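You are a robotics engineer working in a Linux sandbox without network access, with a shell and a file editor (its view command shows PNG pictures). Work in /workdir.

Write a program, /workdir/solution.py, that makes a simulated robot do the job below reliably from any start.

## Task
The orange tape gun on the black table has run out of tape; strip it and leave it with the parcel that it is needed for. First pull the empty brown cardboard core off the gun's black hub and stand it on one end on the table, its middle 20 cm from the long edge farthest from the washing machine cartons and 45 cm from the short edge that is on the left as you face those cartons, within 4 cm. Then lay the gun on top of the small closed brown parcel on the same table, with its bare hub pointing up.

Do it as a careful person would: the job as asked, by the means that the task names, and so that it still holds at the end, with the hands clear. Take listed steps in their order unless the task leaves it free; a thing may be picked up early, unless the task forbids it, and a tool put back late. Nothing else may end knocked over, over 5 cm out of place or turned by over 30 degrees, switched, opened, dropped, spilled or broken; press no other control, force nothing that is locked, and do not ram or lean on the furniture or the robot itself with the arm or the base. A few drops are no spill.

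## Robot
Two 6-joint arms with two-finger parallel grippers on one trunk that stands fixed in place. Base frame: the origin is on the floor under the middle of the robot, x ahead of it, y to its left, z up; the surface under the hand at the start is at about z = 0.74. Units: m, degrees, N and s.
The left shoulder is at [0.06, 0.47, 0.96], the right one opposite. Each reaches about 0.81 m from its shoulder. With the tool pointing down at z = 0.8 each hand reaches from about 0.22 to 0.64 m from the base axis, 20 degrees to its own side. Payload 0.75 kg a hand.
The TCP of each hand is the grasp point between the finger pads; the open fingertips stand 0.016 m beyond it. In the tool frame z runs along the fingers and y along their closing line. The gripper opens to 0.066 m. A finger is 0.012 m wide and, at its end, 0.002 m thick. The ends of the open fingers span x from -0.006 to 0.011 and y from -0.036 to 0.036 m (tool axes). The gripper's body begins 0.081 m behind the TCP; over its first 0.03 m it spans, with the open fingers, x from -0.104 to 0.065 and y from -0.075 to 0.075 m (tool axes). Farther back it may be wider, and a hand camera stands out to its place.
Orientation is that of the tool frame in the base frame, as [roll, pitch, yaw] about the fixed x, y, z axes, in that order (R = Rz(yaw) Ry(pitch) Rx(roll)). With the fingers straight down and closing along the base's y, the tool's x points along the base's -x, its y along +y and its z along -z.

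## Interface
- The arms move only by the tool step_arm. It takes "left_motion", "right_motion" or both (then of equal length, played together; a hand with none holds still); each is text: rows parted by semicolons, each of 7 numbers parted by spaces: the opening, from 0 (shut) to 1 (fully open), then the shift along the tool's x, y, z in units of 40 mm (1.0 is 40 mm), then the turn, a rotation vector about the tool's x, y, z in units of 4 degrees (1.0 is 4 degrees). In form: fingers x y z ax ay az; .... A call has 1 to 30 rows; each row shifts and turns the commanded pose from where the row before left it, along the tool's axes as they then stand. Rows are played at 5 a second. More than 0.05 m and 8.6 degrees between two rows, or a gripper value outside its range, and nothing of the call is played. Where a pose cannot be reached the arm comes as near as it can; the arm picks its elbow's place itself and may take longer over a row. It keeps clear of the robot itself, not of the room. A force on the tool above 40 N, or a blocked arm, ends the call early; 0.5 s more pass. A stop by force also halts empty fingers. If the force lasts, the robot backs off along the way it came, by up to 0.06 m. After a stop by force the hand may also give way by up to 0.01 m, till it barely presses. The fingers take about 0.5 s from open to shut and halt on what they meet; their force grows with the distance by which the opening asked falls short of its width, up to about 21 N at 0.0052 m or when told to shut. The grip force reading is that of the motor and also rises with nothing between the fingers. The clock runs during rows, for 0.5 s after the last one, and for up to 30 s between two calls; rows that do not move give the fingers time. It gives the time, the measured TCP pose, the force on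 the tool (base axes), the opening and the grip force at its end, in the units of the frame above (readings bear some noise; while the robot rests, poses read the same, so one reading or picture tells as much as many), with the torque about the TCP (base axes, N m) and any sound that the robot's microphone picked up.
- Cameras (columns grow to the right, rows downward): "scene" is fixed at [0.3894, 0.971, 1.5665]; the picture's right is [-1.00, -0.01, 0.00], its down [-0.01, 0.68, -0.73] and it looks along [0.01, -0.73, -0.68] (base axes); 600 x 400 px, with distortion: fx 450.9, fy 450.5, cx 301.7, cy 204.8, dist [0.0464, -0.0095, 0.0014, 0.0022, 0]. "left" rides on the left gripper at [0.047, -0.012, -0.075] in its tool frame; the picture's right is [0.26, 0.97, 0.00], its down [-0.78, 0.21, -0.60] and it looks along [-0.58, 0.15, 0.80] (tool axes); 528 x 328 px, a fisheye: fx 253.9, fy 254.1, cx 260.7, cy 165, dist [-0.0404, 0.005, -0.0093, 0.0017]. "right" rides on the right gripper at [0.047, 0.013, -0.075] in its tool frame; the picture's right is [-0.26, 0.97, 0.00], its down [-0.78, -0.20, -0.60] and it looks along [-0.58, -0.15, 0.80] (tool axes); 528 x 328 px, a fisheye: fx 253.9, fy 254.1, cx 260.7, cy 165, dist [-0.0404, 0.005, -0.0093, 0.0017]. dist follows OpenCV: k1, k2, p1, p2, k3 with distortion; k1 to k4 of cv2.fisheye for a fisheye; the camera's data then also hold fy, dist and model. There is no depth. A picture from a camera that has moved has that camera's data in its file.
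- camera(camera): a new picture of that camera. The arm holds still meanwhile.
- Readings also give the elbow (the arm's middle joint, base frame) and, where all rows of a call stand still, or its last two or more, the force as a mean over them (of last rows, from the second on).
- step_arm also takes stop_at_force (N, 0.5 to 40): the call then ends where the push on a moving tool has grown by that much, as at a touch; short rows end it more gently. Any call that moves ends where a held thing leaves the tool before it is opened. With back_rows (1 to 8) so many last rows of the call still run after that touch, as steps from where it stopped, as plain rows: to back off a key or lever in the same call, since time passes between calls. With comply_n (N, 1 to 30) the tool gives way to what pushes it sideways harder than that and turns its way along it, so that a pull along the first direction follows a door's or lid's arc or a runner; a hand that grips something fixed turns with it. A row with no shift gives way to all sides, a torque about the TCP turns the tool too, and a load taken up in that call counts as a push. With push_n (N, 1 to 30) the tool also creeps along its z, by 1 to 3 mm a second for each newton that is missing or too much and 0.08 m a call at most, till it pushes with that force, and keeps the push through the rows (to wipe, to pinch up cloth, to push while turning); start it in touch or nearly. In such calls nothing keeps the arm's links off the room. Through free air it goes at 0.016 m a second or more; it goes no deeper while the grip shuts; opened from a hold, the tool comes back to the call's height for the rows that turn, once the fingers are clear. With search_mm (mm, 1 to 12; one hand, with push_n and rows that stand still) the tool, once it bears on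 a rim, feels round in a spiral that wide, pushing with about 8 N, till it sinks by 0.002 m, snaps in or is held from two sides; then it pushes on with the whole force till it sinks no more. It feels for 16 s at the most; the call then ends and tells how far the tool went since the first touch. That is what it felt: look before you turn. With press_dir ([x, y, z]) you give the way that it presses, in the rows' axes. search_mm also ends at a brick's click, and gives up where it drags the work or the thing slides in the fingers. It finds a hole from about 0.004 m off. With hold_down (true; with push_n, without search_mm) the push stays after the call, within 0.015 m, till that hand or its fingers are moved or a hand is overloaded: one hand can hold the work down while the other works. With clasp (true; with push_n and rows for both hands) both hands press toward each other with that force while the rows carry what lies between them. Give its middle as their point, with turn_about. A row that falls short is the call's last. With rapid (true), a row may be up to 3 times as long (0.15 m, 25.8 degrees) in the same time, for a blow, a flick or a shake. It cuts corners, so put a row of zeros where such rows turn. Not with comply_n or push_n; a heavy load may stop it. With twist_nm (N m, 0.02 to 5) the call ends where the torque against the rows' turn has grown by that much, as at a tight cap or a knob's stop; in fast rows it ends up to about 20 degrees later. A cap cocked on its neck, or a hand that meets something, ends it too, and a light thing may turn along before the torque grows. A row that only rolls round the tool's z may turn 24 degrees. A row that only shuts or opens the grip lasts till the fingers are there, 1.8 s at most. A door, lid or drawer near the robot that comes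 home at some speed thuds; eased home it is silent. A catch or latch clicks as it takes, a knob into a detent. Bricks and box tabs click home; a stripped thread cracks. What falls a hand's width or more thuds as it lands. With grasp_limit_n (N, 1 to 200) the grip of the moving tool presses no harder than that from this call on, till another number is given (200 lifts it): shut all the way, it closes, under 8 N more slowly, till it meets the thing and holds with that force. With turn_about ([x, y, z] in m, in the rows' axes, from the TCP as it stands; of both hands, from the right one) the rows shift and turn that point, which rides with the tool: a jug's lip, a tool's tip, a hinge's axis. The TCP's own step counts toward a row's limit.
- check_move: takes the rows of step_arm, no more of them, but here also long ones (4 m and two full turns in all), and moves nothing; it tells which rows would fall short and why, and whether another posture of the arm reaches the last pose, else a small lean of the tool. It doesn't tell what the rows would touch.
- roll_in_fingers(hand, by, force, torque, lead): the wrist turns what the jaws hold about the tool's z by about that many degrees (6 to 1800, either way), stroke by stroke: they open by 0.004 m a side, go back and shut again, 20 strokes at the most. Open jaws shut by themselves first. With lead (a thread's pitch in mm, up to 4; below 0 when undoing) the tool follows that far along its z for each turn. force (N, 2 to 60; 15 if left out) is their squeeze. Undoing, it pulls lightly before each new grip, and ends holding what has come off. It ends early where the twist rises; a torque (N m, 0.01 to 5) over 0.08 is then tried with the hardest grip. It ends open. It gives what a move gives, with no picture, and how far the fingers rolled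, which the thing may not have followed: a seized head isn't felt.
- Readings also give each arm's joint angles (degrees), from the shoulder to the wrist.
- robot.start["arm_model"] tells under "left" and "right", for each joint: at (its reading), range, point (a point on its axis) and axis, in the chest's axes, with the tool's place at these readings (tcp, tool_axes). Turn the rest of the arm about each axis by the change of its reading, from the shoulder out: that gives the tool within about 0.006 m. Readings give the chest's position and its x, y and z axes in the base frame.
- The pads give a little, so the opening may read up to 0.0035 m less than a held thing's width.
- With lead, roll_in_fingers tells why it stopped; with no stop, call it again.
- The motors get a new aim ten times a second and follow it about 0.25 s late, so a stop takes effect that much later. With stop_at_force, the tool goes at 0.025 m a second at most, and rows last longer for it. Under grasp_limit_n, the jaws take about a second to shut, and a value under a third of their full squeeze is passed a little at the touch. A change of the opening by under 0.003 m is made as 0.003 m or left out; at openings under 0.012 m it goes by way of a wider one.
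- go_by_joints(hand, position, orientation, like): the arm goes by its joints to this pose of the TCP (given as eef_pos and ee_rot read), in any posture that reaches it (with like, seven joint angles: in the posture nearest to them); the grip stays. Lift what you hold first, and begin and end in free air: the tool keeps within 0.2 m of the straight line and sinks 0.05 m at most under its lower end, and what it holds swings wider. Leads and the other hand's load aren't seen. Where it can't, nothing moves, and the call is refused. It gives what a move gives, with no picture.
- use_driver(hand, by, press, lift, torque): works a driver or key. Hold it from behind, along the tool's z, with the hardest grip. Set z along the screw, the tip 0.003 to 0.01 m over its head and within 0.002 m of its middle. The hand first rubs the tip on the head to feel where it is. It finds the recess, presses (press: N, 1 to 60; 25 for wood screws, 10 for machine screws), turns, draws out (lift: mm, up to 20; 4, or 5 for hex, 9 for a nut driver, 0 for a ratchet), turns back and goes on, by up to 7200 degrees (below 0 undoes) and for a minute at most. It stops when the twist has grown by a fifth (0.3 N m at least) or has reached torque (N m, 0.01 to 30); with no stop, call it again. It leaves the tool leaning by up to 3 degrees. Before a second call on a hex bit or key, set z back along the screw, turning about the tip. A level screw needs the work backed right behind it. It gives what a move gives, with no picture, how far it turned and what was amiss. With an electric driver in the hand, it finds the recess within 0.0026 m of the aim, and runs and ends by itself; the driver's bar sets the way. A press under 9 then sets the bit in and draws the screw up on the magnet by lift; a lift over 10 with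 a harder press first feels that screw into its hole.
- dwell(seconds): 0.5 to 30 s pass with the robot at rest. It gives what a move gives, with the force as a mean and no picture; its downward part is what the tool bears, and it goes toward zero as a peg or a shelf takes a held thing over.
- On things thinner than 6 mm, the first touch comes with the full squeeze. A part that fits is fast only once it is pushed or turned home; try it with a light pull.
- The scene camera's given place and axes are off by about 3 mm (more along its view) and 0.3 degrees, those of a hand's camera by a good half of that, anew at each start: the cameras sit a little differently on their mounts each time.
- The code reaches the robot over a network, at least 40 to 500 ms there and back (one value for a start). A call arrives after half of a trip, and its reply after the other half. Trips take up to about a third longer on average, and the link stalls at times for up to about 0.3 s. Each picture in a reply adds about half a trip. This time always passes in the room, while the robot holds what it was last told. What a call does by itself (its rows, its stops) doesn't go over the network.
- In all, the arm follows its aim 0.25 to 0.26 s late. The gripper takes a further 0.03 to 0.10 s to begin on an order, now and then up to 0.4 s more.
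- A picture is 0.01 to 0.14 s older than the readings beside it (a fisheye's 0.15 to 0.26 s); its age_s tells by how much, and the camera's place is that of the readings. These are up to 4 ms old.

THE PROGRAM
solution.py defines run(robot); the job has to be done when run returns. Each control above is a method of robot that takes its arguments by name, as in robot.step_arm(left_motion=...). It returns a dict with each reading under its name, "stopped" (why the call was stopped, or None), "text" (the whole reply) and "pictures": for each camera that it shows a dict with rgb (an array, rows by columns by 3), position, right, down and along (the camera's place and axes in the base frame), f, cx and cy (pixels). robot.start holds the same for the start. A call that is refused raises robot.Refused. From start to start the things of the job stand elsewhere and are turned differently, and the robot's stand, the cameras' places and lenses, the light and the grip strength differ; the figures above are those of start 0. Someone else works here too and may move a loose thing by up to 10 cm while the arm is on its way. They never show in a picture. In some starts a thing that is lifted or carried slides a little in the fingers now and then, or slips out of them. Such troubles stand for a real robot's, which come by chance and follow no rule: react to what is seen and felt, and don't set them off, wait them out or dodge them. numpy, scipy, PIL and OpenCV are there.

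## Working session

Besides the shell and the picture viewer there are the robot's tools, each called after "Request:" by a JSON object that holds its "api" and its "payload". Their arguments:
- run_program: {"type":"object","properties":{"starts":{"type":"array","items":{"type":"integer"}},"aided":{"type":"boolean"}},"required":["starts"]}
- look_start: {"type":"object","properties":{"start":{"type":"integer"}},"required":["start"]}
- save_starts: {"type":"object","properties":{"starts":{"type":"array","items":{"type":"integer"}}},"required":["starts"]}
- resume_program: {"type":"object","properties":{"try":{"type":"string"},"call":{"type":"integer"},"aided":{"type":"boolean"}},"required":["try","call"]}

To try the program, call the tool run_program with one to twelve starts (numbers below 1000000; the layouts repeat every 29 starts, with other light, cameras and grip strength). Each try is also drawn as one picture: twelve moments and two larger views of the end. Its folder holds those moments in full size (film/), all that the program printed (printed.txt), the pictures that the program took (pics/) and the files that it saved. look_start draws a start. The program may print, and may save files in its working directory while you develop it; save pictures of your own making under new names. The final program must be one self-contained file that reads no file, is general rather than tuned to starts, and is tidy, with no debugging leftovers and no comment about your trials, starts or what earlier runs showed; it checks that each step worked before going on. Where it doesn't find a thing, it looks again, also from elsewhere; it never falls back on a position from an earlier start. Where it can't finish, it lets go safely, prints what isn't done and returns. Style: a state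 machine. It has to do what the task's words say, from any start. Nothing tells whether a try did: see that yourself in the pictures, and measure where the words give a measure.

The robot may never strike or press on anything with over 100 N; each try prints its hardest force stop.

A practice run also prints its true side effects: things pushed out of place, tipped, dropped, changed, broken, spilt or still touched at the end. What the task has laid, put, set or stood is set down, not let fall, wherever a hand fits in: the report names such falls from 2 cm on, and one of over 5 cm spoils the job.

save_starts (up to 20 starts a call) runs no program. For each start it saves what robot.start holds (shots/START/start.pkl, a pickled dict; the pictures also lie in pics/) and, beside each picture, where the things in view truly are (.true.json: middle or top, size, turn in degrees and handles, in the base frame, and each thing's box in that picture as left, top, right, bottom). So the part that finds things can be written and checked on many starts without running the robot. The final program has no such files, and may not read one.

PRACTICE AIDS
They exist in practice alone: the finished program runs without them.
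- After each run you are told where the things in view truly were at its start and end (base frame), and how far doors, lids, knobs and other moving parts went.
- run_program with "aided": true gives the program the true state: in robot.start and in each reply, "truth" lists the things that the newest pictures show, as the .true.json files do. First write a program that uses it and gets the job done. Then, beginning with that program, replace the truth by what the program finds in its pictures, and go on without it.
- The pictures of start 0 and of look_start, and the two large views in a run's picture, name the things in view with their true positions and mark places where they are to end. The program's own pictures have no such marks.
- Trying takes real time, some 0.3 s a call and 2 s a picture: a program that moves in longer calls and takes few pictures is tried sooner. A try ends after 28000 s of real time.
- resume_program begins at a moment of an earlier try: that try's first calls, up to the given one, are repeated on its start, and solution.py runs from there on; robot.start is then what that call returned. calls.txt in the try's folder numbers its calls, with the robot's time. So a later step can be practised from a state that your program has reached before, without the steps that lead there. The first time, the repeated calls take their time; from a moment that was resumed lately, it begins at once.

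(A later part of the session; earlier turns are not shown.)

```bash
cd /workdir; cat src/d_arm.py
```

```text
# ---------------------------------------------------------------- the arms

UPPER_ARM, FOREARM, HAND, ELBOW_BEND = 0.3059, 0.300, 0.1998, 11.31
FULL_OPENING = 0.066
FINGERTIP = np.array([0.0045, 0.0, 0.016])
# The joint angles to keep within. They leave out the stretched elbow and the straight wrist.
JOINT_RANGE = np.array([[-150, -90, 33, -130, 8, -160], [150, 67, 170, 130, 121, 160]])
JOINT_MARGIN = np.array([8, 4, 9, 12, 6, 15])
# Where each joint comes to rest, relative to its command, after moving up or down its scale.
REST_RISING = np.array([-0.18, 0.10, -0.08, -0.22, -0.28, -0.23])
REST_FALLING = np.array([0.18, 2.22, 0.92, 0.22, 0.26, 0.23])

# Balls (x, y, z, radius) that fill the hand; for a finger, y counts outward from its pad.
FINGER_BALLS = np.array([(4, 3, 9, 6), (2, 8, -5, 11), (11, 13, -25, 14), (-11, 13, -25, 14),
                         (0, 20, -52, 22)]) * MM
BODY_BALLS = np.array([(0, -48, -85, 28), (0, 0, -85, 30), (0, 48, -85, 28), (48, 0, -88, 22),
                       (-45, 0, -112, 20), (-80, 0, -108, 30), (0, 0, -130, 35), (0, 0, -165, 35),
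                       (0, 0, -200, 38)]) * MM


def hand_balls(tool, opening):
    finger = FINGER_BALLS + [0, opening / 2, 0, 0]
    return tool.carry(np.vstack([finger, finger * [1, -1, 1, 1], BODY_BALLS]))


def fingertips_at(point, down, closing):
    """The tool pose that has the fingertips at point, with the given z and y axes."""
    axes = np.column_stack([np.cross(closing, down), closing, down])
    return Pose(point - axes @ FINGERTIP, axes)


def link_axes(heading, pitch):
    """A turn about z, then one about the turned y."""
    (ch, sh), (cp, sp) = ((math.cos(a), math.sin(a)) for a in map(math.radians, (heading, pitch)))
    return np.array([[ch * cp, -sh, ch * sp], [sh * cp, ch, sh * sp], [-sp, 0, cp]])


def angle_of(y, x):
    return math.degrees(math.atan2(y, x))


def joint_strain(joints):
    """Near 0 for an easy posture, and 1 or more for one that is out of reach."""
    slack = np.minimum(joints - JOINT_RANGE[0], JOINT_RANGE[1] - joints)
    return np.exp(-slack / JOINT_MARGIN).sum()


class Setback(Exception):
    """A step has not gone as planned."""


class Arm:
    """One arm: its kinematics, and moves that make up for the play in its joints."""

    def __init__(self, robot, side, readings):
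        self.robot, self.side, self.readings = robot, side, readings
        outward = 1 if side == "left" else -1
        self.shoulder = np.array([0.06, 0.47 * outward, 0.96])
        self.parked = Pose([0.22, 0.22 * outward, 1.02], np.diag([-1, 1, -1]))
        self.lean = np.eye(3)  # turns the tool's axes as read into its axes as seen
        self.rest = (REST_RISING + REST_FALLING) / 2
        self.opening = FULL_OPENING

    @property
    def tool(self):
        axes = Rotation.from_euler("xyz", self.readings[self.side + "_ee_rot"], degrees=True)
        return Pose(self.readings[self.side + "_eef_pos"], self.lean @ axes.as_matrix())

    @property
    def width(self):
        return self.readings[self.side + "_width"]

    def joints(self, tool):
        """The joint angles for a tool pose, with the elbow up and the wrist bent down."""
        axes = self.lean.T @ tool.R
        x, y, z = tool.p - HAND * axes[:, 2] - self.shoulder
        span = math.hypot(x, y, z)
        heading, slope = angle_of(y, x), angle_of(math.hypot(x, y), z)
        upper, lower = (math.degrees(math.acos(min((a * a + span * span - b * b) / (2 * a * span), 1)))
                        for a, b in ((UPPER_ARM, FOREARM), (FOREARM, UPPER_ARM)))
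        wrist = link_axes(heading, slope + lower).T @ axes
        return np.array([heading, slope - upper - ELBOW_BEND, upper + lower + ELBOW_BEND,
                         angle_of(wrist[1, 2], wrist[0, 2]),
                         angle_of(math.hypot(wrist[0, 2], wrist[1, 2]), wrist[2, 2]),
                         angle_of(wrist[2, 1], -wrist[2, 0])])

    def links(self, joints):
        """The elbow, the wrist and the tool's pose at the given joint angles."""
        forearm = link_axes(joints[0], joints[1] + joints[2])
        elbow = self.shoulder + UPPER_ARM * link_axes(joints[0], joints[1] + ELBOW_BEND)[:, 2]
        wrist = elbow + FOREARM * forearm[:, 2]
        axes = forearm @ link_axes(joints[3], joints[4]) @ link_axes(joints[5], 0)
        return elbow, wrist, Pose(wrist + HAND * axes[:, 2], self.lean @ axes)

    def strain(self, tool):
        return joint_strain(self.joints(tool))

    def balls(self, joints=None):
        """Balls that fill the hand and the forearm."""
        elbow, wrist, tool = self.links(self.joints(self.tool) if joints is None else joints)
        forearm = np.c_[np.linspace(elbow, wrist, 6)[:-1], np.full(5, 0.04)]
        return np.vstack([hand_balls(tool, self.width), forearm])

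    def play(self, rows, **options):
        for first in range(0, len(rows), 30):
            text = ";".join(" ".join(f"{value:.4f}" for value in [self.opening / FULL_OPENING, *row])
                            for row in rows[first:first + 30])
            self.readings.update(self.robot.step_arm(**{self.side + "_motion": text}, **options))
            if self.readings["stopped"]:
                raise Setback(self.readings["stopped"])

    def follow(self, path):
        """Moves through joint angles, leading each joint by what it lags in its direction."""
        anchor = self.joints(self.tool)
        command = self.links(anchor - self.rest)[2]
        rows = []
        for joints in path:
            moved = np.abs(joints - anchor) > 0.08
            self.rest = np.where(moved, np.where(joints > anchor, REST_RISING, REST_FALLING), self.rest)
            anchor = np.where(moved, joints, anchor)
            start, end = command, self.links(joints - self.rest)[2]
            count = int(max(start.distance(end) / 0.045, start.angle(end) / 8)) + 1
            for share in np.arange(1, count + 1) / count:
                target = start.toward(end, share)
                axes = self.lean.T @ command.R
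                rows.append(np.r_[(target.p - command.p) @ axes / 0.04,
                                  turn_vector(command.R.T @ target.R) / 4])
                command = target
        self.play(rows)

    def line(self, *targets, pace=0.02):
        """Joint angles that take the tool on straight lines through the targets, pace at a time."""
        path, start = [], self.tool
        for end in targets:
            count = max(2, int(max(start.distance(end) / pace, start.angle(end) / 5)) + 1)
            path += [self.joints(start.toward(end, share)) for share in np.arange(1, count + 1) / count]
            start = end
        return path

    def arc(self, *targets):
        """Joint angles that take the tool through the targets with all joints turning evenly."""
        path, tool = [], self.tool
        for target in targets:
            start, end = self.joints(tool), self.joints(target)
            count = int(max(tool.distance(target) / 0.03, np.abs(end - start).max() / 7)) + 1
            path += list(np.linspace(start, end, count + 1)[1:])
            tool = target
        return path

    def move(self, *targets, pace=0.02):
        self.follow(self.line(*targets, pace=pace))

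    def settle(self, target, within=0.002):
        """Moves through free air to the target and makes up for what is left."""
        for _ in range(3):
            self.move(target, pace=0.012)
            if self.tool.distance(target) < within:
                return

    def lower(self, target):
        """Comes down to the target, or to what is in the way, without pressing hard."""
        self.move(target, pace=0.005)
        for _ in range(3):
            height = self.tool.p[2]
            step = min(height - target.p[2], 0.004)
            if step < 0.001:
                return
            self.move(Pose([*target.p[:2], height - step], target.R))
            if height - self.tool.p[2] < 0.3 * step:
                return

    def set_opening(self, opening):
        self.opening = opening
        self.play([np.zeros(6)] * 2)

    def press_down(self, force):
        """Presses straight down, and keeps the push till this hand moves again."""
        down = (-UP @ self.tool.R).tolist()
        self.play([np.zeros(6)] * 15, push_n=force, press_dir=down, hold_down=True)
```

```bash
cd /workdir; cat src/e_plan.py
```

```text
# ---------------------------------------------------------------- grips and where they fit

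WALL_OPENING, RIM_OPENING = 0.034, 0.015
WALL_NORMAL = unit(np.array([1.0, 0.1, 0.0]))
GUN_BALANCE = np.array([0.065, -0.035, 0.0])  # the gun's centre of mass, seen from above
GUN_TRAIL = 0.115  # a gun that is drawn by its hub follows like a trailer of this length
HOVER, SHIFT_HEIGHT, PULL_HEIGHT, LAY_HEIGHT = 0.075, 0.02, 0.10, 0.025
GUN_BALLS = LOADED_GUN.posts[:, [0, 1, 2, 2]]
CORE_BALLS = np.c_[circle(0.034, 12), np.full((12, 2), 0.009)]


def wall_grip(lean):
    """Across the wall between hub and handle, leaning along it; in the gun's frame."""
    return fingertips_at(np.array([0.086, -0.026, 0.059]), turn(WALL_NORMAL * lean) @ -UP, -WALL_NORMAL)


def rim_grip(bearing, sign, lean=0):
    """Across the core's wall from above, leaning along the rim; in the core's frame."""
    outward = turn([0, 0, bearing])[:, 0]
    return fingertips_at(outward * CORE_RADIUS + UP * (CORE_HEIGHT - 0.009),
                         turn(outward * sign * lean) @ -UP, sign * outward)


def pin_grip(bearing, lean, facing):
    """Shut fingers on the gun's top plate, leaning toward a bearing; in the gun's frame."""
    axes = turn(turn([0, 0, bearing])[:, 1] * lean) @ turn([0, 0, facing]) @ np.diag([1, -1, -1])
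    return fingertips_at(np.array([0.031, -0.092, 0.084]), axes[:, 2], axes[:, 1])


def least(options):
    """The option of the least risk; each option is a tuple that begins with its risk."""
    return min(options, key=lambda option: option[0])


def closeness(gap):
    """Near 0 for a wide gap, and 1 or more for one that is too narrow."""
    return math.exp(min((0.004 - gap) / 0.011, 50))


def ball_gap(some, others):
    distances = np.linalg.norm(some[:, None, :3] - others[:, :3], axis=2)
    return (distances - some[:, 3:] - others[:, 3]).min()


def box_gap(balls, box, size):
    """The gap between balls and a box that stands on the given pose."""
    beyond = np.abs((balls[:, :3] - box.p) @ box.R - UP * size[2] / 2) - np.divide(size, 2)
    distances = np.linalg.norm(np.maximum(beyond, 0), axis=1) + np.minimum(beyond[:, :2].max(axis=1), 0) * (beyond[:, 2] < 0)
    return (distances - balls[:, 3]).min()


def post_gap(balls, posts, pose):
    """The gap between balls and the posts of a thing at the given pose."""
    points = (balls[:, :3] - pose.p) @ pose.R
    aside = np.hypot(points[:, :1] - posts[:, 0], points[:, 1:2] - posts[:, 1]) - posts[:, 2]
    above = points[:, 2:] - posts[:, 3]
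    distances = np.where(above > 0, np.hypot(np.maximum(aside, 0), above), aside)
    return (distances - balls[:, 3:]).min()


class Layout:
    """Where the things are, and how the hands can best go about each step among them.

    Each choice comes with a risk, from near 0 when there is room to 1 or more when it can't work.
    """

    SHIFT_GRIPS = [wall_grip(lean) for lean in (0, 10, 20, 30)]
    LIFT_GRIPS = [wall_grip(-lean) * Pose([0, 0, 0], turn([0, 0, 180])) for lean in (0, 15, 25, 35, 45, 52)]
    PULL_GRIPS = [rim_grip(bearing, sign) for bearing in (45, 90, 135, 180) for sign in (1, -1)]
    RIM_GRIPS = [rim_grip(bearing, 1, lean) for bearing in range(0, 360, 30) for lean in (0, -20, -35)]
    PIN_GRIPS = [pin_grip(bearing, lean, facing) for bearing in (-90, -135) for lean in (20, 35)
                 for facing in (180, 225, 270)]

    def __init__(self, left, right):
        self.left, self.right = left, right
        self.table = self.parcel = self.roll = self.gun = self.core = None
        self.crowding = np.array([[closeness(min(
            ball_gap(hand_balls(pin, 0), hand_balls(grip.raised(CORE_SEAT + rise), RIM_OPENING))
            for rise in (0, 0.04, 0.08, 0.12))) for grip in self.PULL_GRIPS] for pin in self.PIN_GRIPS])

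    @property
    def goal(self):
        return self.table * Pose([GOAL_FROM_NEAR_EDGE - TABLE_SIZE[0] / 2,
                                  TABLE_SIZE[1] / 2 - GOAL_FROM_LEFT_EDGE, 0])

    def gap(self, balls, gun=None, core=None):
        """The gap from balls to the parcel, the roll, the robot's stand, and a gun or core if given."""
        front = max(0.18, self.table.p[0] - TABLE_SIZE[0] / 2)
        gaps = [box_gap(balls, self.parcel, PARCEL_SIZE),
                box_gap(balls, Pose([0, 0, TABLE_Z]), (2 * front, 1.3, 0.095))]
        for shape, pose in ((ROLL, self.roll), (BARE_GUN, gun), (CORE, core)):
            if pose:
                gaps.append(post_gap(balls, shape.posts, pose))
        return min(gaps)

    def risk(self, arm, tool, opening, rise, **others):
        """Of a hand's being at a pose, and of its coming down there from rise above it."""
        strain = max(arm.strain(tool), arm.strain(tool.raised(rise)))
        return strain if strain > 1 else strain + closeness(self.gap(hand_balls(tool, opening), **others))

    def plan_rim_grip(self, arm, core, gun=None):
        """The risk and the grip for taking a core by its rim, with one hand."""
        return least((self.risk(arm, core * grip, RIM_OPENING, HOVER, gun=gun) + 0.005 * (180 - grip.tilt), grip)
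                     for grip in self.RIM_GRIPS)

    def plan_pull(self, gun):
        """The risk, the right hand's pin on the gun and the left hand's grip on the core."""
        core = gun.raised(CORE_SEAT)
        grips = np.array([self.risk(self.left, core * grip, RIM_OPENING, PULL_HEIGHT) for grip in self.PULL_GRIPS])
        pins = np.array([self.risk(self.right, gun * pin, 0, HOVER) for pin in self.PIN_GRIPS])
        risks = pins[:, None] + grips + self.crowding
        i, j = np.unravel_index(risks.argmin(), risks.shape)
        return risks[i, j], self.PIN_GRIPS[i], self.PULL_GRIPS[j]

    def plan_core_place(self, gun):
        """The risk and the place for the core: on its goal, or beside it if that is tight."""
        offsets = [np.zeros(2), *circle(0.011, 8), *circle(0.022, 12)]
        places = (self.goal.shifted([*offset, 0]) for offset in offsets)
        return least((closeness(self.gap(place.carry(CORE_BALLS), gun=gun))
                      + (place.distance(self.goal) / 0.035) ** 2, place) for place in places)

    def plan_stand(self, gun, place, grip):
        """The risk and the tool's pose for standing the core on its place, held by grip."""
        tools = (place * Pose.level(0, 0, 0, yaw) * grip for yaw in range(0, 360, 20))
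        return least((self.risk(self.left, tool, WALL_OPENING, PULL_HEIGHT, gun=gun)
                      + self.left.tool.angle(tool) / 2000, tool) for tool in tools)

    def plan_lay(self, grip):
        """The risk and the gun's pose on the parcel, for the left hand with the given grip."""
        top = self.parcel.raised(PARCEL_SIZE[2])
        away = unit((top.p - self.left.shoulder) * [1, 1, 0])
        options = []
        for short, swing in itertools.product(np.arange(0, 0.1, 0.015), (-30, -15, 0, 15, 30)):
            middle = top.p - short * away
            gun = Pose.level(*middle, angle_of(away[1], away[0]) + 84 + swing) * Pose(-GUN_BALANCE)
            inset = (np.divide(PARCEL_SIZE[:2], 2) - np.abs(top.inverse().apply(middle)[:2])).min()
            strain = max(self.left.strain((gun * grip).raised(rise)) for rise in (0, LAY_HEIGHT))
            options.append((strain + math.exp((0.03 - inset) / 0.018) + 2 * short, gun))
        return least(options)

    def lay_risks(self):
        return [self.plan_lay(grip)[0] for grip in self.LIFT_GRIPS]

    def plan_lift(self, gun, core, lay_risks):
        """The risk and the left hand's grip for lifting the gun onto the parcel."""
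        rise = PARCEL_SIZE[2] + LAY_HEIGHT
        return least((self.risk(self.left, gun * grip, WALL_OPENING, rise, core=core) + lay_risk, grip)
                     for grip, lay_risk in zip(self.LIFT_GRIPS, lay_risks))

    def plan_shift(self, spot, core):
        """The risk, the right hand's grip and the gun's way for moving the gun to a spot."""
        corner = Pose([spot.p[0], self.gun.p[1], spot.p[2]], spot.R)
        ways = []
        for way in ([spot], [corner, spot]):
            poses = [a.toward(b, share) for a, b in zip([self.gun] + way, way) for share in (0.2, 0.4, 0.6, 0.8)]
            gap = min(self.gap(pose.carry(GUN_BALLS), core=core) for pose in poses)
            ways.append((closeness(gap) + 0.02 * len(way), way))
        way_risk, way = least(ways)
        risk, grip = least((sum(self.risk(self.right, pose * grip, WALL_OPENING, HOVER, core=core)
                                for pose in [self.gun] + way), grip) for grip in self.SHIFT_GRIPS)
        return risk + way_risk, grip, way

    def shift_grip_risk(self, gun):
        return min(self.risk(self.right, gun * grip, WALL_OPENING, HOVER) for grip in self.SHIFT_GRIPS)

    def plan_draw(self, grip):
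        """The risk and the shift for drawing the gun by its core to where the right hand reaches its wall."""
        options = []
        for length, bearing in itertools.product(np.arange(0.05, 0.22, 0.02), range(120, 241, 10)):
            step, gun, gap = turn([0, 0, bearing])[:, 0] * length / 5, self.gun, np.inf
            for _ in range(5):
                swing = np.cross(step, gun.R @ unit(GUN_BALANCE))[2] / GUN_TRAIL
                gun = Pose(gun.p + step, turn(UP * math.degrees(swing)) @ gun.R)
                gap = min(gap, self.gap(gun.carry(GUN_BALLS)))
            hand = self.risk(self.right, Pose(gun.p, self.gun.R).raised(CORE_SEAT) * grip, RIM_OPENING, HOVER)
            options.append((closeness(gap - 0.01) + hand + self.shift_grip_risk(gun) + 0.5 * length, 5 * step))
        return least(options)

    def spot_risk(self, spot, core, lay_risks, limit=np.inf):
        """The risk of the steps that are left, with the gun on a spot; core is None till it stands."""
        risk = 0
        if not core:
            risk, core = self.plan_core_place(spot)
            risk += self.plan_pull(spot)[0] if risk < limit else 0
        return risk + (self.plan_lift(spot, core, lay_risks)[0] if risk < limit else 0)

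    def plan_spot(self, core):
        """The risk, the grip and the way for moving the gun to the best spot for what is left."""
        lay_risks = self.lay_risks()
        best = (np.inf, None, None)
        for x, y, yaw in itertools.product(np.arange(0.25, 0.48, 0.02), np.arange(-0.14, 0.17, 0.02),
                                           range(-60, 61, 15)):
            spot = Pose.level(x, y, self.gun.p[2], yaw)
            risk = closeness(self.gap(spot.carry(GUN_BALLS), core=core or self.goal) - 0.005)
            risk += 0.2 * spot.distance(self.gun) + spot.angle(self.gun) / 2000
            if risk < min(best[0], 2):
                risk += self.spot_risk(spot, core, lay_risks, min(best[0], 3) - risk)
            if risk < min(best[0], 2):
                shift_risk, grip, way = self.plan_shift(spot, core)
                best = least([best, (risk + shift_risk, grip, way)])
        return best
```

```bash
cd /workdir; cat src/f_job.py; cat dev/tail.py dev/build.sh
```

```text
# ---------------------------------------------------------------- the job

WALL_WIDTHS, RIM_WIDTHS = (0.008, 0.017), (0.0015, 0.007)
PIN_FORCE = 15
MOST_SETBACKS = 8


def good(sighting, seen=0.3):
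    return sighting.match > 0.65 and sighting.seen > seen and sighting.pose.tilt < 10


class Job:
    """The state machine. A state is a method that does one step, checks it and names the next."""

    def __init__(self, robot):
        self.robot = robot
        readings = dict(robot.start)
        self.left, self.right = Arm(robot, "left", readings), Arm(robot, "right", readings)
        self.layout = Layout(self.left, self.right)
        self.scene_shift = np.zeros(3)  # from the scene camera's frame to that of the hands
        self.core_off = self.core_stands = self.gun_laid = False
        self.grip = self.pin = self.way = self.held = self.lifted_from = None

    # ------------------------------------------------------------ looking

    def scene_picture(self):
        picture = Picture(self.robot.camera(camera="scene")["pictures"]["scene"])
        picture.camera = picture.camera.shifted(self.scene_shift)
        picture.mask_balls(np.vstack([self.left.balls(), self.right.balls()]))
        return picture

    def hand_picture(self, arm):
        picture = Picture(self.robot.camera(camera=arm.side)["pictures"][arm.side])
        picture.camera = picture.camera.turned(arm.lean, arm.tool.p)
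        picture.mask_fingers(arm.tool, arm.width)
        return picture

    @property
    def gun_shape(self):
        return BARE_GUN if self.core_off else LOADED_GUN

    def sight_gun(self, arm):
        """Finds the gun with a hand's camera, and from its lying flat how the hand truly leans."""
        layout, picture = self.layout, self.hand_picture(arm)
        for reach, swing in ((0.035, 15), (0.12, 40)):
            sighting = picture.locate(self.gun_shape, layout.gun.apply(GUN_MIDDLE), reach,
                                      layout.gun.yaw + np.arange(-swing, swing + 1, 5))
            if good(sighting):
                break
        else:
            raise Setback("the gun is not where it was")
        arm.lean = sighting.pose.righting @ arm.lean
        gun = sighting.pose.turned(sighting.pose.righting, arm.tool.p)
        shift = gun.apply(GUN_MIDDLE) - layout.gun.apply(GUN_MIDDLE)
        if np.linalg.norm(shift) > 0.035:
            raise Setback("the gun has moved")
        layout.gun = gun
        return shift

    def tie_frames(self, shift):
        """Takes up the shift between a thing's place in the scene picture and in a hand's."""
        self.scene_shift += shift
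        for name in ("table", "parcel", "roll", "core"):
            pose = getattr(self.layout, name)
            setattr(self.layout, name, pose and pose.shifted(shift))

    def track(self, arm, shape, pose):
        """The exact pose of a level thing that is close under a hand."""
        picture = self.hand_picture(arm)
        for reach in (0.009, 0.004):
            sighting = picture.fit(shape, pose, reach, 0.012, 1.0)
            pose = sighting.pose
        if not good(sighting, seen=0.15):
            raise Setback(f"the {shape.name} is not where it was")
        return pose.turned(pose.righting, pose.apply(shape.edges[:, :3].mean(axis=0)))

    def parcel_moved(self):
        """Follows the parcel till it rests; tells whether it has moved."""
        layout = self.layout
        first = layout.parcel
        for _ in range(5):
            picture, before = self.scene_picture(), layout.parcel
            sighting = picture.locate(PARCEL, before.p, 0.12, before.yaw + np.arange(-30, 31, 5))
            if not good(sighting, seen=0.2):
                break
            layout.parcel = sighting.pose
            if layout.parcel.distance(before) < 0.008:
                break
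        return layout.parcel.distance(first) > 0.012

    # ------------------------------------------------------------ moving

    def travel(self, arm, target, load=None):
        """Takes a hand, with the balls of its load if any, over the things to a pose above them."""
        layout, tool = self.layout, arm.tool
        other = (self.right if arm is self.left else self.left).balls()
        options = []
        for rise in (0, 0.02, 0.04, 0.07, 0.11):
            top = max(tool.p[2], target.p[2]) + rise
            stops = [Pose([*pose.p[:2], top], pose.R) for pose in (tool, target)]
            for corners in ([], stops)[rise > 0:]:
                path = arm.arc(*corners, target) if load is None else arm.line(*corners, target)
                gaps = []
                for joints in path:
                    balls = arm.balls(joints)
                    if load is not None:
                        balls = np.vstack([balls, arm.links(joints)[2].carry(load)])
                    gun = None if self.lifted_from else layout.gun
                    gaps.append(min(ball_gap(balls, other), layout.gap(balls, gun, layout.core)))
                risk = np.mean([closeness(gap - 0.005) for gap in gaps]) + closeness(min(gaps))
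                options.append((risk + max(map(joint_strain, path)) + 2 * rise + 0.02 * len(corners), path))
        arm.follow(least(options)[1])

    def park(self, arm):
        if arm.tool.distance(arm.parked) > 0.03:
            arm.opening = FULL_OPENING
            if self.layout.table:
                self.travel(arm, arm.parked)
            else:
                arm.follow(arm.arc(arm.parked))

    def hover(self, arm, grip):
        """Brings a hand over a grip on the gun, and finds the gun from there."""
        arm.opening = FULL_OPENING
        self.travel(arm, (self.layout.gun * grip).raised(HOVER))
        return self.sight_gun(arm)

    def descend(self, arm, shape, pose, grip, opening):
        """Comes down to a grip on a thing, by sight; gives the thing's pose."""
        arm.opening = opening
        arm.settle((pose * grip).raised(0.035), within=0.004)
        pose = self.track(arm, shape, pose)
        arm.settle((pose * grip).raised(0.018))
        arm.lower(pose * grip)
        if arm.tool.distance(pose * grip) > 0.008:
            raise Setback(f"the hand has not got down to the {shape.name}")
        return pose

    @staticmethod
    def check_hold(arm, widths, name):
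        if not widths[0] < arm.width < widths[1]:
            raise Setback(f"the {name} is not held")

    def take_gun(self, arm):
        """Grips the gun by its wall and lifts it just off the table."""
        self.layout.gun = self.descend(arm, self.gun_shape, self.layout.gun, self.grip, WALL_OPENING)
        self.held = arm.tool.inverse() * self.layout.gun
        arm.set_opening(0)
        self.check_hold(arm, WALL_WIDTHS, "gun")
        self.lifted_from = arm, arm.tool
        arm.settle(arm.tool.raised(SHIFT_HEIGHT), within=0.005)
        self.check_hold(arm, WALL_WIDTHS, "gun")
        self.hand_picture(arm)

    def let_go(self, arm, opening):
        """Opens a hand and takes it straight up, clear of what it held."""
        arm.set_opening(opening)
        self.lifted_from = None
        tool = arm.tool
        clear = least((arm.strain(pose) + 0.1 * back, pose) for back in (0, 0.5, 1)
                      for pose in [tool.raised(0.06).shifted(-0.06 * back * tool.R[:, 2] * [1, 1, 0])])[1]
        arm.move(tool.toward(clear, 0.5), clear, pace=0.01)

    # ------------------------------------------------------------ states

    def survey(self):
        """Clears the view and finds everything."""
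        layout = self.layout
        self.park(self.right)
        self.park(self.left)
        picture = self.scene_picture()
        if not layout.table:
            layout.table = picture.locate(TABLE, [0.6, 0, TABLE_Z], [0.25, 0.35]).pose
        middle, reach = layout.table.p, np.divide(TABLE_SIZE, 2)
        parcel = picture.locate(PARCEL, middle, reach - 0.05)
        if not good(parcel):
            raise Setback("the parcel is not found")
        layout.parcel = parcel.pose
        roll = picture.locate(ROLL, middle, reach - 0.05)
        layout.roll = roll.pose if good(roll) else layout.roll
        gun = picture.locate(self.gun_shape, middle, reach)
        self.gun_laid = False
        if self.core_off:
            on_top = picture.locate(BARE_GUN, layout.parcel.raised(PARCEL_SIZE[2]).p, 0.14)
            self.gun_laid = on_top.match > gun.match
            gun = on_top if self.gun_laid else gun
            core = picture.locate(CORE, layout.core.p, 0.03)
            if good(core):
                layout.core = core.pose
            self.core_stands = good(core) and layout.core.distance(layout.goal) < 0.034
        if not good(gun):
            raise Setback("the gun is not found")
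        layout.gun = gun.pose
        return "choose"

    def choose(self):
        """Picks the next step, or a better spot for the gun first."""
        layout = self.layout
        if self.gun_laid:
            return "done"
        risk = layout.spot_risk(layout.gun, layout.core, layout.lay_risks())
        if risk > 0.6:
            if not self.core_off and layout.shift_grip_risk(layout.gun) > 0.5:
                return "draw_gun"
            spot_risk, self.grip, self.way = layout.plan_spot(layout.core)
            if spot_risk < risk - 0.3:
                return "shift_gun"
        return "lift_gun" if self.core_off else "pin_gun"

    def draw_gun(self):
        """Draws a far gun over the table by its core, into the right hand's reach."""
        layout, arm = self.layout, self.right
        _, grip = layout.plan_rim_grip(arm, layout.gun.raised(CORE_SEAT))
        self.tie_frames(self.hover(arm, grip.raised(CORE_SEAT)))
        self.parcel_moved()
        self.descend(arm, CORE, layout.gun.raised(CORE_SEAT), grip.raised(0.002), RIM_OPENING)
        arm.set_opening(0)
        self.check_hold(arm, RIM_WIDTHS, "core")
        _, shift = layout.plan_draw(grip)
        start = arm.tool
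        for share in (1 / 3, 2 / 3, 1):
            arm.move(start.shifted(share * shift), pace=0.008)
        layout.gun = layout.gun.shifted(shift)
        self.let_go(arm, RIM_OPENING)
        return "survey"

    def shift_gun(self):
        """Carries the gun low over the table to a spot where both hands can work on it."""
        layout, arm = self.layout, self.right
        self.tie_frames(self.hover(arm, self.grip))
        if self.parcel_moved():
            return "survey"
        self.take_gun(arm)
        way = [Pose([*pose.p[:2], layout.gun.p[2]], pose.R) * self.held.inverse() for pose in self.way]
        arm.move(*(tool.raised(SHIFT_HEIGHT) for tool in way), pace=0.012)
        self.check_hold(arm, WALL_WIDTHS, "gun")
        self.hand_picture(arm)
        arm.lower(way[-1])
        layout.gun = arm.tool * self.held
        self.let_go(arm, WALL_OPENING)
        return "survey"

    def pin_gun(self):
        """Brings the left hand over the core, and holds the gun down with the right."""
        layout, arm = self.layout, self.right
        _, self.pin, self.grip = layout.plan_pull(layout.gun)
        self.tie_frames(self.hover(self.left, self.grip.raised(CORE_SEAT)))
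        if self.parcel_moved():
            return "survey"
        self.hover(arm, self.pin)
        layout.gun = self.descend(arm, LOADED_GUN, layout.gun, self.pin, 0)
        arm.press_down(PIN_FORCE)
        if abs(arm.tool.p[2] - (layout.gun * self.pin).p[2]) > 0.007:
            raise Setback("the hand does not bear on the gun")
        return "pinch_core"

    def pinch_core(self):
        layout, arm = self.layout, self.left
        self.sight_gun(arm)
        core = self.descend(arm, CORE, layout.gun.raised(CORE_SEAT), self.grip, RIM_OPENING)
        self.held = arm.tool.inverse() * core
        arm.set_opening(0)
        self.check_hold(arm, RIM_WIDTHS, "core")
        return "pull_core"

    def pull_core(self):
        """Pulls the core straight up, in steps that each make up for the arm's drift."""
        arm = self.left
        start = arm.tool
        for _ in range(14):
            risen = arm.tool.p[2] - start.p[2]
            if risen > PULL_HEIGHT - 0.004:
                break
            arm.move(start.raised(min(risen + 0.014, PULL_HEIGHT)), pace=0.006)
            self.check_hold(arm, RIM_WIDTHS, "core")
        else:
            raise Setback("the core does not come off")
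        self.hand_picture(arm)
        self.core_off = True
        self.let_go(self.right, 0)
        self.park(self.right)
        return "stand_core"

    def stand_core(self):
        layout, arm = self.layout, self.left
        load = self.held.carry(CORE_BALLS)
        for _ in range(3):
            _, place = layout.plan_core_place(layout.gun)
            _, tool = layout.plan_stand(layout.gun, place, self.held.inverse())
            self.travel(arm, tool.raised(PULL_HEIGHT), load)
            if not self.parcel_moved():
                break
        arm.settle(tool.raised(0.02), within=0.004)
        self.check_hold(arm, RIM_WIDTHS, "core")
        self.hand_picture(arm)
        arm.lower(tool.raised(-0.003))
        layout.core = Pose(place.p)
        self.let_go(arm, 0.024)
        self.hand_picture(arm)
        return "survey"

    def lift_gun(self):
        layout, arm = self.layout, self.left
        _, self.grip = layout.plan_lift(layout.gun, layout.core, layout.lay_risks())
        self.tie_frames(self.hover(arm, self.grip))
        if self.parcel_moved():
            return "survey"
        self.take_gun(arm)
        return "lay_gun"

    def lay_gun(self):
        layout, arm = self.layout, self.left
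        load = self.held.carry(GUN_BALLS)
        for _ in range(3):
            _, gun = layout.plan_lay(self.held.inverse())
            tool = gun * self.held.inverse()
            self.travel(arm, tool.raised(LAY_HEIGHT), load)
            self.check_hold(arm, WALL_WIDTHS, "gun")
            self.hand_picture(arm)
            if not self.parcel_moved():
                break
        arm.lower(tool.raised(-0.002))
        layout.gun = gun
        self.let_go(arm, WALL_OPENING)
        return "survey"

    def recover(self):
        """Lets go of everything."""
        for arm in (self.left, self.right):
            if arm.tool.p[2] < 0.9 or arm.opening == 0:
                self.let_go(arm, max(arm.opening, 0.02))
        return "survey"


def run(robot):
    job, state, setbacks = Job(robot), "survey", 0
    for _ in range(40):
        if state == "done" or setbacks > 2:
            break
        try:
            state = getattr(job, state)()
        except Setback as setback:
            print(f"{state}: {setback}")
            state, setbacks = "recover", setbacks + 1
    print(state)


# ---- dev logging
import pickle as _pk, time as _tm
np.set_printoptions(precision=1,suppress=True,linewidth=170)
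_LOG=[];_OUT=[];_J=[None]
def _p(*a): _OUT.append(' '.join(str(x) for x in a))
class _Proxy:
    def __init__(s,r): s._r=r;s.start=r.start;s.Refused=r.Refused;s.rd=dict(r.start)
    def __getattr__(s,k): return getattr(s._r,k)
    def step_arm(s,**k):
        r=s._r.step_arm(**k);s.rd.update(r)
        if r['stopped']: _p('   STOP',r['time'],r['stopped'][:150])
        if 'sound' in r and r['sound']: _p('   SOUND',r['time'],r['sound'])
        return r
    def camera(s,camera):
        c=s._r.camera(camera=camera);j=_J[0]
        e=dict(c);e['state']={k:v for k,v in s.rd.items() if k not in('pictures','text','arm_model','truth')};e['cam']=camera
        e['lean']={a.side:a.lean.copy() for a in(j.left,j.right)};e['shift']=j.scene_shift.copy()
        e['layout']={n:(getattr(j.layout,n).p,getattr(j.layout,n).R) for n in('table','parcel','roll','gun','core') if getattr(j.layout,n)}
        e['held']=j.held and (j.held.p,j.held.R);e['st']=_ST[0]
        _LOG.append(e)
        T={t['name']:t for t in c.get('truth',[])}
        _p('  pic',len(_LOG)-1,camera,'t%.0f'%s.rd['time'],*[(n.split()[-1],T[n]['centre'],T[n].get('yaw'),T[n].get('tilt')) for n in('empty tape core','orange tape gun','parcel') if n in T])
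        return c
_ST=['']
def _wrap_state(n):
    f=getattr(Job,n)
    def g(self):
        _J[0]=self;_ST[0]=n;t=_tm.process_time();_p('==',n,'t%.0f'%self.left.readings['time'])
        try: return f(self)
        except Setback as e: _p('   SETBACK',e);raise
        finally: _p('   cpu %.1f'%(_tm.process_time()-t)) if _tm.process_time()-t>4 else None
    setattr(Job,n,g)
_src=[n for n in Job.__dict__]
for _n in _src[_src.index('survey'):]:
    if callable(Job.__dict__[_n]) and not _n.startswith('_') and Job.__dict__[_n].__code__.co_argcount==1: _wrap_state(_n)
_good=good
def good(s,*a,**k):
    r=_good(s,*a,**k);_p('     sight',s.pose.p*1000,'yaw %.0f tilt %.1f m%.2f s%.2f sp%.1f'%(s.pose.yaw,s.pose.tilt,s.match,s.seen,s.spread*1000),'ok' if r else 'BAD');return r
def _wrap_arm(n):
    f=getattr(Arm,n)
    def g(self,*a,**k):
        f(self,*a,**k)
        if n in('lower','settle'): _p('    ',n,self.side,(self.tool.p-a[0].p)*1000,'F',np.array(self.readings[self.side+'_contact_force']),'q',self.joints(self.tool).round())
        else: _p('    ',n,self.side,a,'w',self.width,self.tool.p*1000,'F',np.array(self.readings[self.side+'_contact_force']))
    setattr(Arm,n,g)
for _n in('lower','set_opening','press_down'): _wrap_arm(_n)
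_ch=Job.check_hold
def _check(arm,*a):
    _p('     hold',arm.side,arm.width,arm.tool.p*1000,'F',np.array(arm.readings[arm.side+'_contact_force']));_ch(arm,*a)
Job.check_hold=staticmethod(_check)
def _wrap_plan(n):
    f=getattr(Layout,n)
    def g(self,*a,**k):
        _D[0]+=1
        try: r=f(self,*a,**k)
        finally: _D[0]-=1
        if _D[0]==0: _p('    ',n,'%.2f'%(r[0] if isinstance(r,tuple) else r),*([r[2][-1].p*1000,round(r[2][-1].yaw)] if n=='plan_spot' and r[2] else []))
        return r
    setattr(Layout,n,g)
_D=[0]
for _n in [n for n in Layout.__dict__ if n.startswith('plan_')]+['spot_risk']: _wrap_plan(_n)
_lr=Layout.lay_risks
def _lrs(self):
    _D[0]+=1
    try: return _lr(self)
    finally: _D[0]-=1
Layout.lay_risks=_lrs
_run=run
def run(robot):
    _LOG.append({k:v for k,v in robot.start.items()})
    try: _run(_Proxy(robot))
    finally:
        _pk.dump(_LOG,open('log.pkl','wb'));open('trace.txt','w').write('\n'.join(_OUT)+'\n')
#!/bin/sh
cd /workdir
if [ "$1" = final ]; then cat src/[a-z]_*.py > solution.py; else cat src/[a-z]_*.py dev/tail.py > solution.py; fi
python3 -c "import solution" && echo built
```

```bash
cd /workdir; ls dev runs; ls runs/012_start3; cat dev/t_log.py dev/lib.py dev/v.py; cat runs/012_start3/printed.txt; cat runs/012_start3/trace.txt | cut -c1-200
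```

```text
dev:
Q.pkl
Q2.pkl
Q3.pkl
ba.py
build.sh
col.py
common.py
e1.py
e2.py
e3.py
e4.py
e5.py
e6.py
fcal.py
fing.py
fr.py
fr2.py
layouts.py
lib.py
m0.png
m1.png
m2.png
mont.py
orth.py
orth2.py
ref.py
ref2.py
summ.py
t_hand.py
t_log.py
t_plan.py
t_scene.py
t_tab.py
t_table.py
tail.py
v.py
vis0.py
x0.py
xlib.py
z.png
zoom.py
zoomg.py

runs:
003_start1
004_start1
005_start1
005_start4
005_start8
006_start1
008_start3
009_start3
010_start3
011_start2
012_start3
012_start40
012_start42
012_start47
012_start52
012_start53
calls.txt
film
film.png
log.pkl
pics
printed.txt
solution.py
trace.txt
exec(open('dev/lib.py').read())
import os
def cases(pat):
    for run in sorted(glob.glob('runs/'+pat)):
        if not os.path.exists(run+'/trace.txt'): continue
        log=pickle.load(open(run+'/log.pkl','rb'));votes={}
        for h in('left','right'): votes[h]=Picture(log[0]['pictures'][h]).finger_contrast(rtool(log[0],h),log[0][h+'_width'])-800*(MOUNT_ERRORS**2).sum(1)
        for i,c in enumerate(log[1:],1):
            h=c['cam']
            if h=='scene': continue
            t=rtool(c['state'],h);w=c['state'][h+'_width'];p=Picture(c['pictures'][h])
            one=None
            if w>.06: one=p.finger_contrast(t,w);votes[h]=votes[h]+one
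            e=MOUNT_ERRORS[votes[h].argmax()]
            t=Pose(t.p,c['lean'][h]@t.R);p.camera=p.camera.turned(c['lean'][h],t.p).shifted(-t.R@e);p.mask_fingers(t,w)
            yield run[5:].replace('_start','/'),i,c,h,p,t,w,e,one
def true_gun(c):
    T={t['name']:t for t in c.get('truth',[])};g=T.get('orange tape gun')
    return g and Pose.level(*g['centre'][:2],g['foot_top_z'][0],g['yaw']+90)*Pose([-.09,.038,0])
if __name__=='__main__':
  for run,i,c,h,p,t,w,e,one in cases(sys.argv[1]):
    g=true_gun(c)
    if not g or g.p[2]>.745 or c['st'] not in('shift_gun','pin_gun','pinch_core','lift_gun','draw_gun'): continue
    shape=BARE_GUN if c['st']=='lift_gun' else LOADED_GUN;g0=Pose(*c['layout']['gun'])
    if w>.06: s=p.locate(shape,g0.apply(GUN_MIDDLE),.035,g0.yaw+np.arange(-15,16,5))
    else: s=p.fit(shape,p.fit(shape,g0,.009,.012,1).pose,.004,.012,1)
    q=s.pose.turned(s.pose.righting,t.p)
    bad=max((p.locate(shape,g0.apply(GUN_MIDDLE)+d,.02,g0.yaw+np.arange(-15,16,5)) for d in([.06,0,0],[0,-.06,0],[-.05,.04,0])),key=lambda s:s.match) if w>.06 else s
    print(run,i,c['st'][:5],h[0],'w%.0f'%(w*1000),'e',e*1000,'' if one is None else MOUNT_ERRORS[one.argmax()]*1000,'err',(q.apply(GUN_MIDDLE)-g.apply(GUN_MIDDLE))*1000,'%.1f t%.1f m%.2f s%.2f'%(q.yaw-g.yaw,s.pose.tilt,s.match,s.seen),'| bad m%.2f s%.2f d%.0f'%(bad.match,bad.seen,1000*bad.pose.distance(s.pose)) if w>.06 else '')
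import sys,pickle,glob,time; sys.path.insert(0,'/workdir/dev')
exec(''.join(open(f).read() for f in sorted(glob.glob('/workdir/src/[a-z]_*.py'))))
np.set_printoptions(precision=1,suppress=True,linewidth=170)
def rtool(r,h): return Pose(r[h+'_eef_pos'],Rotation.from_euler('xyz',r[h+'_ee_rot'],degrees=True).as_matrix())
def getlog(r): return pickle.load(open(glob.glob('/workdir/runs/%s'%r.replace('/','_start'))[0]+'/log.pkl','rb'))
"""v.py run:idx,idx run:idx ... -> dev/z.png"""
import sys,pickle,numpy as np,cv2,glob
ims=[]
for a in sys.argv[1:]:
    r,sel=a.split(':');run=glob.glob('runs/%s'%r.replace('/','_start'))[0]
    log=pickle.load(open(run+'/log.pkl','rb'))
    for i in map(int,sel.split(',')):
        for k,p in log[i]['pictures'].items():
            im=cv2.resize(p['rgb'][:,:,::-1],(528,328),interpolation=cv2.INTER_AREA);im=(255*(im/255.)**0.75).astype(np.uint8)
            cv2.putText(im,'%s:%d'%(r,i),(5,20),0,0.6,(0,255,255),2);ims.append(im)
while len(ims)%3: ims.append(ims[0]*0)
cv2.imwrite('dev/z.png',np.vstack([np.hstack(ims[i:i+3]) for i in range(0,len(ims),3)]))
done
== survey t0
  pic 1 scene t4 ('core', [0.397, -0.077, 0.783], 60.0, 0) ('gun', [0.487, -0.116, 0.782], -90.0, 0) ('parcel', [0.544, 0.205, 0.8], 50.0, 0)
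     sight [539.8 196.3 740. ] yaw 50 tilt 0.0 m0.95 s0.84 sp1.7 ok
     sight [ 414.1 -319.8  740. ] yaw -0 tilt 0.0 m0.98 s0.98 sp1.6 ok
     sight [393.  -86.9 740. ] yaw -0 tilt 0.0 m0.94 s0.89 sp1.0 ok
== choose t4
     spot_risk 16.02
     plan_spot 0.29 [290. -40. 740.] 0
   cpu 4.1
== shift_gun t4
  pic 2 right t15 ('core', [0.397, -0.077, 0.783], 60.0, 0) ('gun', [0.487, -0.116, 0.782], -90.0, 0) ('parcel', [0.544, 0.205, 0.8], 50.0, 0)
     sight [397.6 -68.6 745.2] yaw -3 tilt 1.7 m0.87 s0.57 sp0.8 ok
  pic 3 scene t15 ('core', [0.397, -0.077, 0.783], 60.0, 0) ('gun', [0.487, -0.116, 0.782], -90.0, 0) ('parcel', [0.544, 0.205, 0.8], 50.0, 0)
     sight [545.2 206.8 742.6] yaw 50 tilt 0.0 m0.95 s0.75 sp1.9 ok
  pic 4 right t18 ('core', [0.397, -0.077, 0.783], 60.0, 0) ('gun', [0.487, -0.116, 0.782], -90.0, 0) ('parcel', [0.544, 0.205, 0.8], 50.0, 0)
     sight [399.4 -71.9 742.5] yaw -3 tilt 0.2 m0.82 s0.40 sp0.6 ok
     lower right [-1.3 -0.1 -0.6] F [-4.6 -3.5  4. ] q [ 34.  44.  72.  23.  55. -69.]
     set_opening right (0,) w 0.0125 [ 482.8 -103.7  816.8] F [3.9 0.6 6.1]
     hold right 0.0125 [ 482.8 -103.7  816.8] F [3.9 0.6 6.1]
     hold right 0.0125 [ 482.7 -103.3  837.2] F [25.1 14.4 -9.6]
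  pic 5 right t25 ('core', [0.394, -0.077, 0.804], 60.0, 1) ('gun', [0.484, -0.115, 0.802], -90.0, 1) ('parcel', [0.544, 0.205, 0.8], 50.0, 0)
     hold right 0.0128 [375.8 -67.2 839.3] F [16.6 15.6 -4.4]
  pic 6 right t28 ('core', [0.283, -0.045, 0.821], 64.0, 13) ('gun', [0.372, -0.078, 0.799], -87.0, 13) ('parcel', [0.544, 0.205, 0.8], 50.0, 0)
     lower right [2.8 2.2 3.5] F [12.1  9.7  9.8] q [ 45.  34.  91.  25.  44. -66.]
     set_opening right (0.034,) w 0.0336 [374.3 -66.4 817.1] F [-0.4 -1.9  2.9]
== survey t37
  pic 7 scene t42 ('core', [0.276, -0.047, 0.783], 63.0, 0) ('gun', [0.367, -0.081, 0.782], -87.0, 0) ('parcel', [0.544, 0.205, 0.8], 50.0, 0)
     sight [545.3 207.1 742.6] yaw 50 tilt 0.0 m0.96 s0.85 sp1.7 ok
     sight [ 419.5 -309.1  742.6] yaw 0 tilt 0.0 m0.98 s0.98 sp1.6 ok
     sight [276.7 -44.9 742.6] yaw 2 tilt 0.0 m0.95 s0.84 sp1.1 ok
== choose t42
     spot_risk 0.17
== pin_gun t42
     plan_pull 0.08
  pic 8 left t46 ('core', [0.276, -0.047, 0.783], 63.0, 0) ('gun', [0.367, -0.081, 0.782], -87.0, 0) ('parcel', [0.544, 0.205, 0.8], 50.0, 0)
     sight [267.8 -55.3 739.9] yaw 2 tilt 2.6 m0.88 s0.53 sp0.8 ok
  pic 9 scene t46 ('core', [0.276, -0.047, 0.783], 63.0, 0) ('gun', [0.367, -0.081, 0.782], -87.0, 0) ('parcel', [0.544, 0.205, 0.8], 50.0, 0)
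     sight [539.5 202.2 737.7] yaw 50 tilt 0.0 m0.95 s0.85 sp1.7 ok
  pic 10 right t50 ('core', [0.276, -0.047, 0.783], 63.0, 0) ('gun', [0.367, -0.081, 0.782], -87.0, 0) ('parcel', [0.544, 0.205, 0.8], 50.0, 0)
     sight [282.7 -46.9 742.8] yaw -1 tilt 0.6 m0.86 s0.76 sp0.9 ok
  pic 11 right t53 ('core', [0.276, -0.047, 0.783], 63.0, 0) ('gun', [0.367, -0.081, 0.782], -87.0, 0) ('parcel', [0.544, 0.205, 0.8], 50.0, 0)
     sight [284.4 -45.4 742.2] yaw -1 tilt 0.1 m0.74 s0.25 sp1.8 ok
     lower right [1.8 1.5 2.5] F [ -8.9 -10.1  13.4] q [ 39.  16. 124.  61.  32. -55.]
     press_down right (15,) w 0.0 [ 322.2 -139.3  843.4] F [-8.2 -9.3 21.5]
== pinch_core t61
  pic 12 left t61 ('core', [0.281, -0.042, 0.782], 63.0, 0) ('gun', [0.373, -0.075, 0.782], -87.0, 0) ('parcel', [0.544, 0.205, 0.8], 50.0, 0)
     sight [276.3 -43.4 738.5] yaw 3 tilt 0.7 m0.87 s0.56 sp0.8 ok
  pic 13 left t63 ('core', [0.281, -0.042, 0.782], 63.0, 0) ('gun', [0.373, -0.075, 0.782], -86.0, 0) ('parcel', [0.544, 0.205, 0.8], 50.0, 0)
     sight [278.1 -44.2 745.4] yaw 3 tilt 0.1 m0.97 s0.58 sp1.1 ok
     lower left [2.3 0.2 4.6] F [ 1.9  2.1 14.9] q [-64.  41.  72.  -2.  66. -66.]
     set_opening left (0,) w 0.0035 [281.4  -5.  828.3] F [ 0.4  2.3 14.2]
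     hold left 0.0035 [281.4  -5.  828.3] F [ 0.4  2.3 14.2]
== pull_core t69
     hold left 0.0035 [279.8  -4.5 834.7] F [-0.9  8.6 -8.4]
     hold left 0.0035 [280.3  -3.1 837.2] F [  7.6 -20.2 -11.9]
     hold left 0.0035 [281.2  -3.6 851.8] F [ -1.5   0.4 -14.6]
     hold left 0.0035 [281.3  -4.4 867.8] F [ -0.2   1.5 -12.5]
     hold left 0.0035 [282.2  -6.7 888.3] F [-0.9  1.8 -7.9]
     hold left 0.0035 [282.4  -5.6 902.7] F [-0.5  0.5 -9.1]
     hold left 0.0032 [281.7  -4.2 916.7] F [-0.5  1.  -9. ]
     hold left 0.0032 [281.7  -5.6 927.5] F [ 1.4 -1.1 -8.7]
  pic 14 left t80 ('core', [0.285, -0.043, 0.879], 65.0, 0) ('gun', [0.375, -0.073, 0.782], -87.0, 0) ('parcel', [0.544, 0.205, 0.8], 50.0, 0)
     set_opening right (0,) w 0.0 [ 323.9 -136.7  843.2] F [-5.8 -6.7 22.6]
== stand_core t88
     plan_core_place 0.02
     plan_stand 0.02
  pic 15 scene t92 ('core', [0.3, 0.2, 0.872], 62.0, 1) ('gun', [0.374, -0.075, 0.782], -87.0, 0) ('parcel', [0.544, 0.205, 0.8], 50.0, 0)
     sight [539.6 202.2 737.7] yaw 50 tilt 0.0 m0.94 s0.84 sp1.7 ok
     hold left 0.0032 [301.4 235.7 841.1] F [ 2.6 -1.3  6.5]
  pic 16 left t95 ('core', [0.298, 0.199, 0.791], 62.0, 1) ('gun', [0.374, -0.075, 0.782], -87.0, 0) ('parcel', [0.544, 0.205, 0.8], 50.0, 0)
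     lower left [ 1.7 -1.3  2.5] F [ 0.2  2.4 29.4] q [-43.  14. 123.  -3.  43. -41.]
     set_opening left (0.024,) w 0.0244 [302.8 235.3 821.1] F [-4.5  4.1 -0.9]
  pic 17 left t105 ('core', [0.301, 0.198, 0.776], 62.0, 0) ('gun', [0.374, -0.075, 0.782], -87.0, 0) ('parcel', [0.544, 0.205, 0.8], 50.0, 0)
== survey t105
  pic 18 scene t107 ('core', [0.301, 0.198, 0.776], 62.0, 0) ('gun', [0.374, -0.075, 0.782], -87.0, 0) ('parcel', [0.544, 0.205, 0.8], 50.0, 0)
     sight [539.4 202.2 737.7] yaw 50 tilt 0.0 m0.95 s0.85 sp1.7 ok
     sight [ 413.7 -313.9  737.7] yaw 0 tilt 0.0 m0.98 s0.98 sp1.6 ok
     sight [295.9 196.4 737.7] yaw -0 tilt 0.0 m0.99 s0.99 sp3.1 ok
     sight [295.9 196.4 737.7] yaw -0 tilt 0.0 m0.99 s0.99 sp3.1 ok
     sight [277.7 -43.8 737.7] yaw 3 tilt 0.0 m0.95 s0.79 sp1.2 ok
== choose t107
     spot_risk 0.07
== lift_gun t107
     plan_lift 0.07
  pic 19 left t113 ('core', [0.301, 0.198, 0.776], 62.0, 0) ('gun', [0.374, -0.075, 0.782], -87.0, 0) ('parcel', [0.544, 0.205, 0.8], 50.0, 0)
     sight [287.7 -45.6 739.9] yaw 3 tilt 1.7 m0.86 s0.65 sp0.7 ok
  pic 20 scene t113 ('core', [0.301, 0.198, 0.776], 62.0, 0) ('gun', [0.374, -0.075, 0.782], -87.0, 0) ('parcel', [0.544, 0.205, 0.8], 50.0, 0)
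     sight [546.3 202.6 742. ] yaw 50 tilt 0.0 m0.96 s0.85 sp1.7 ok
  pic 21 left t116 ('core', [0.301, 0.198, 0.776], 62.0, 0) ('gun', [0.374, -0.075, 0.782], -87.0, 0) ('parcel', [0.544, 0.205, 0.8], 50.0, 0)
     sight [284.9 -43.4 742.5] yaw 3 tilt 0.3 m0.78 s0.54 sp0.7 ok
     lower left [ 4.1 -1.   4.4] F [ 5.8 -2.9  7.5] q [-54.  43.  81. -37.  27.  56.]
     set_opening left (0,) w 0.0125 [372.2 -53.3 817.2] F [ 4.2 -2.1  8.8]
     hold left 0.0125 [372.2 -53.3 817.2] F [ 4.2 -2.1  8.8]
     hold left 0.0125 [372.3 -52.1 834.2] F [  4.6  -6.2 -12.3]
  pic 22 left t124 ('core', [0.301, 0.198, 0.776], 62.0, 0) ('gun', [0.374, -0.075, 0.8], -85.0, 2) ('parcel', [0.544, 0.205, 0.8], 50.0, 0)
== lay_gun t124
     plan_lay 0.03
     hold left 0.0125 [558.6 232.4 964.3] F [ 2.6 -1.2  2.5]
  pic 23 left t130 ('core', [0.301, 0.198, 0.776], 62.0, 0) ('gun', [0.569, 0.21, 0.928], -64.0, 4) ('parcel', [0.544, 0.205, 0.8], 50.0, 0)
  pic 24 scene t130 ('core', [0.301, 0.198, 0.776], 62.0, 0) ('gun', [0.569, 0.21, 0.928], -64.0, 4) ('parcel', [0.544, 0.205, 0.8], 50.0, 0)
     sight [546.4 202.8 742. ] yaw 50 tilt 0.0 m0.66 s0.57 sp2.0 ok
     lower left [ 1.5 -1.2  4.5] F [ 8.8 -2.8  7.9] q [-17.  24.  87. -36.  44.  63.]
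     set_opening left (0.034,) w 0.0336 [560.6 230.2 938.9] F [ 2.3 -0.1  1.6]
== survey t139
  pic 25 scene t143 ('core', [0.301, 0.198, 0.776], 62.0, 0) ('gun', [0.568, 0.207, 0.902], -63.0, 0) ('parcel', [0.544, 0.205, 0.8], 50.0, 0)
     sight [546.4 202.3 742. ] yaw 50 tilt 0.0 m0.69 s0.61 sp1.9 ok
     sight [ 420.5 -313.5  742. ] yaw 0 tilt 0.0 m0.98 s0.98 sp1.6 ok
     sight [302.6 196.9 742. ] yaw -0 tilt 0.0 m0.99 s0.99 sp3.1 ok
     sight [302.6 196.9 742. ] yaw -0 tilt 0.0 m0.99 s0.99 sp3.1 ok
     sight [474.4 197.2 862. ] yaw 27 tilt 0.0 m0.82 s0.66 sp1.6 ok
== choose t143
```

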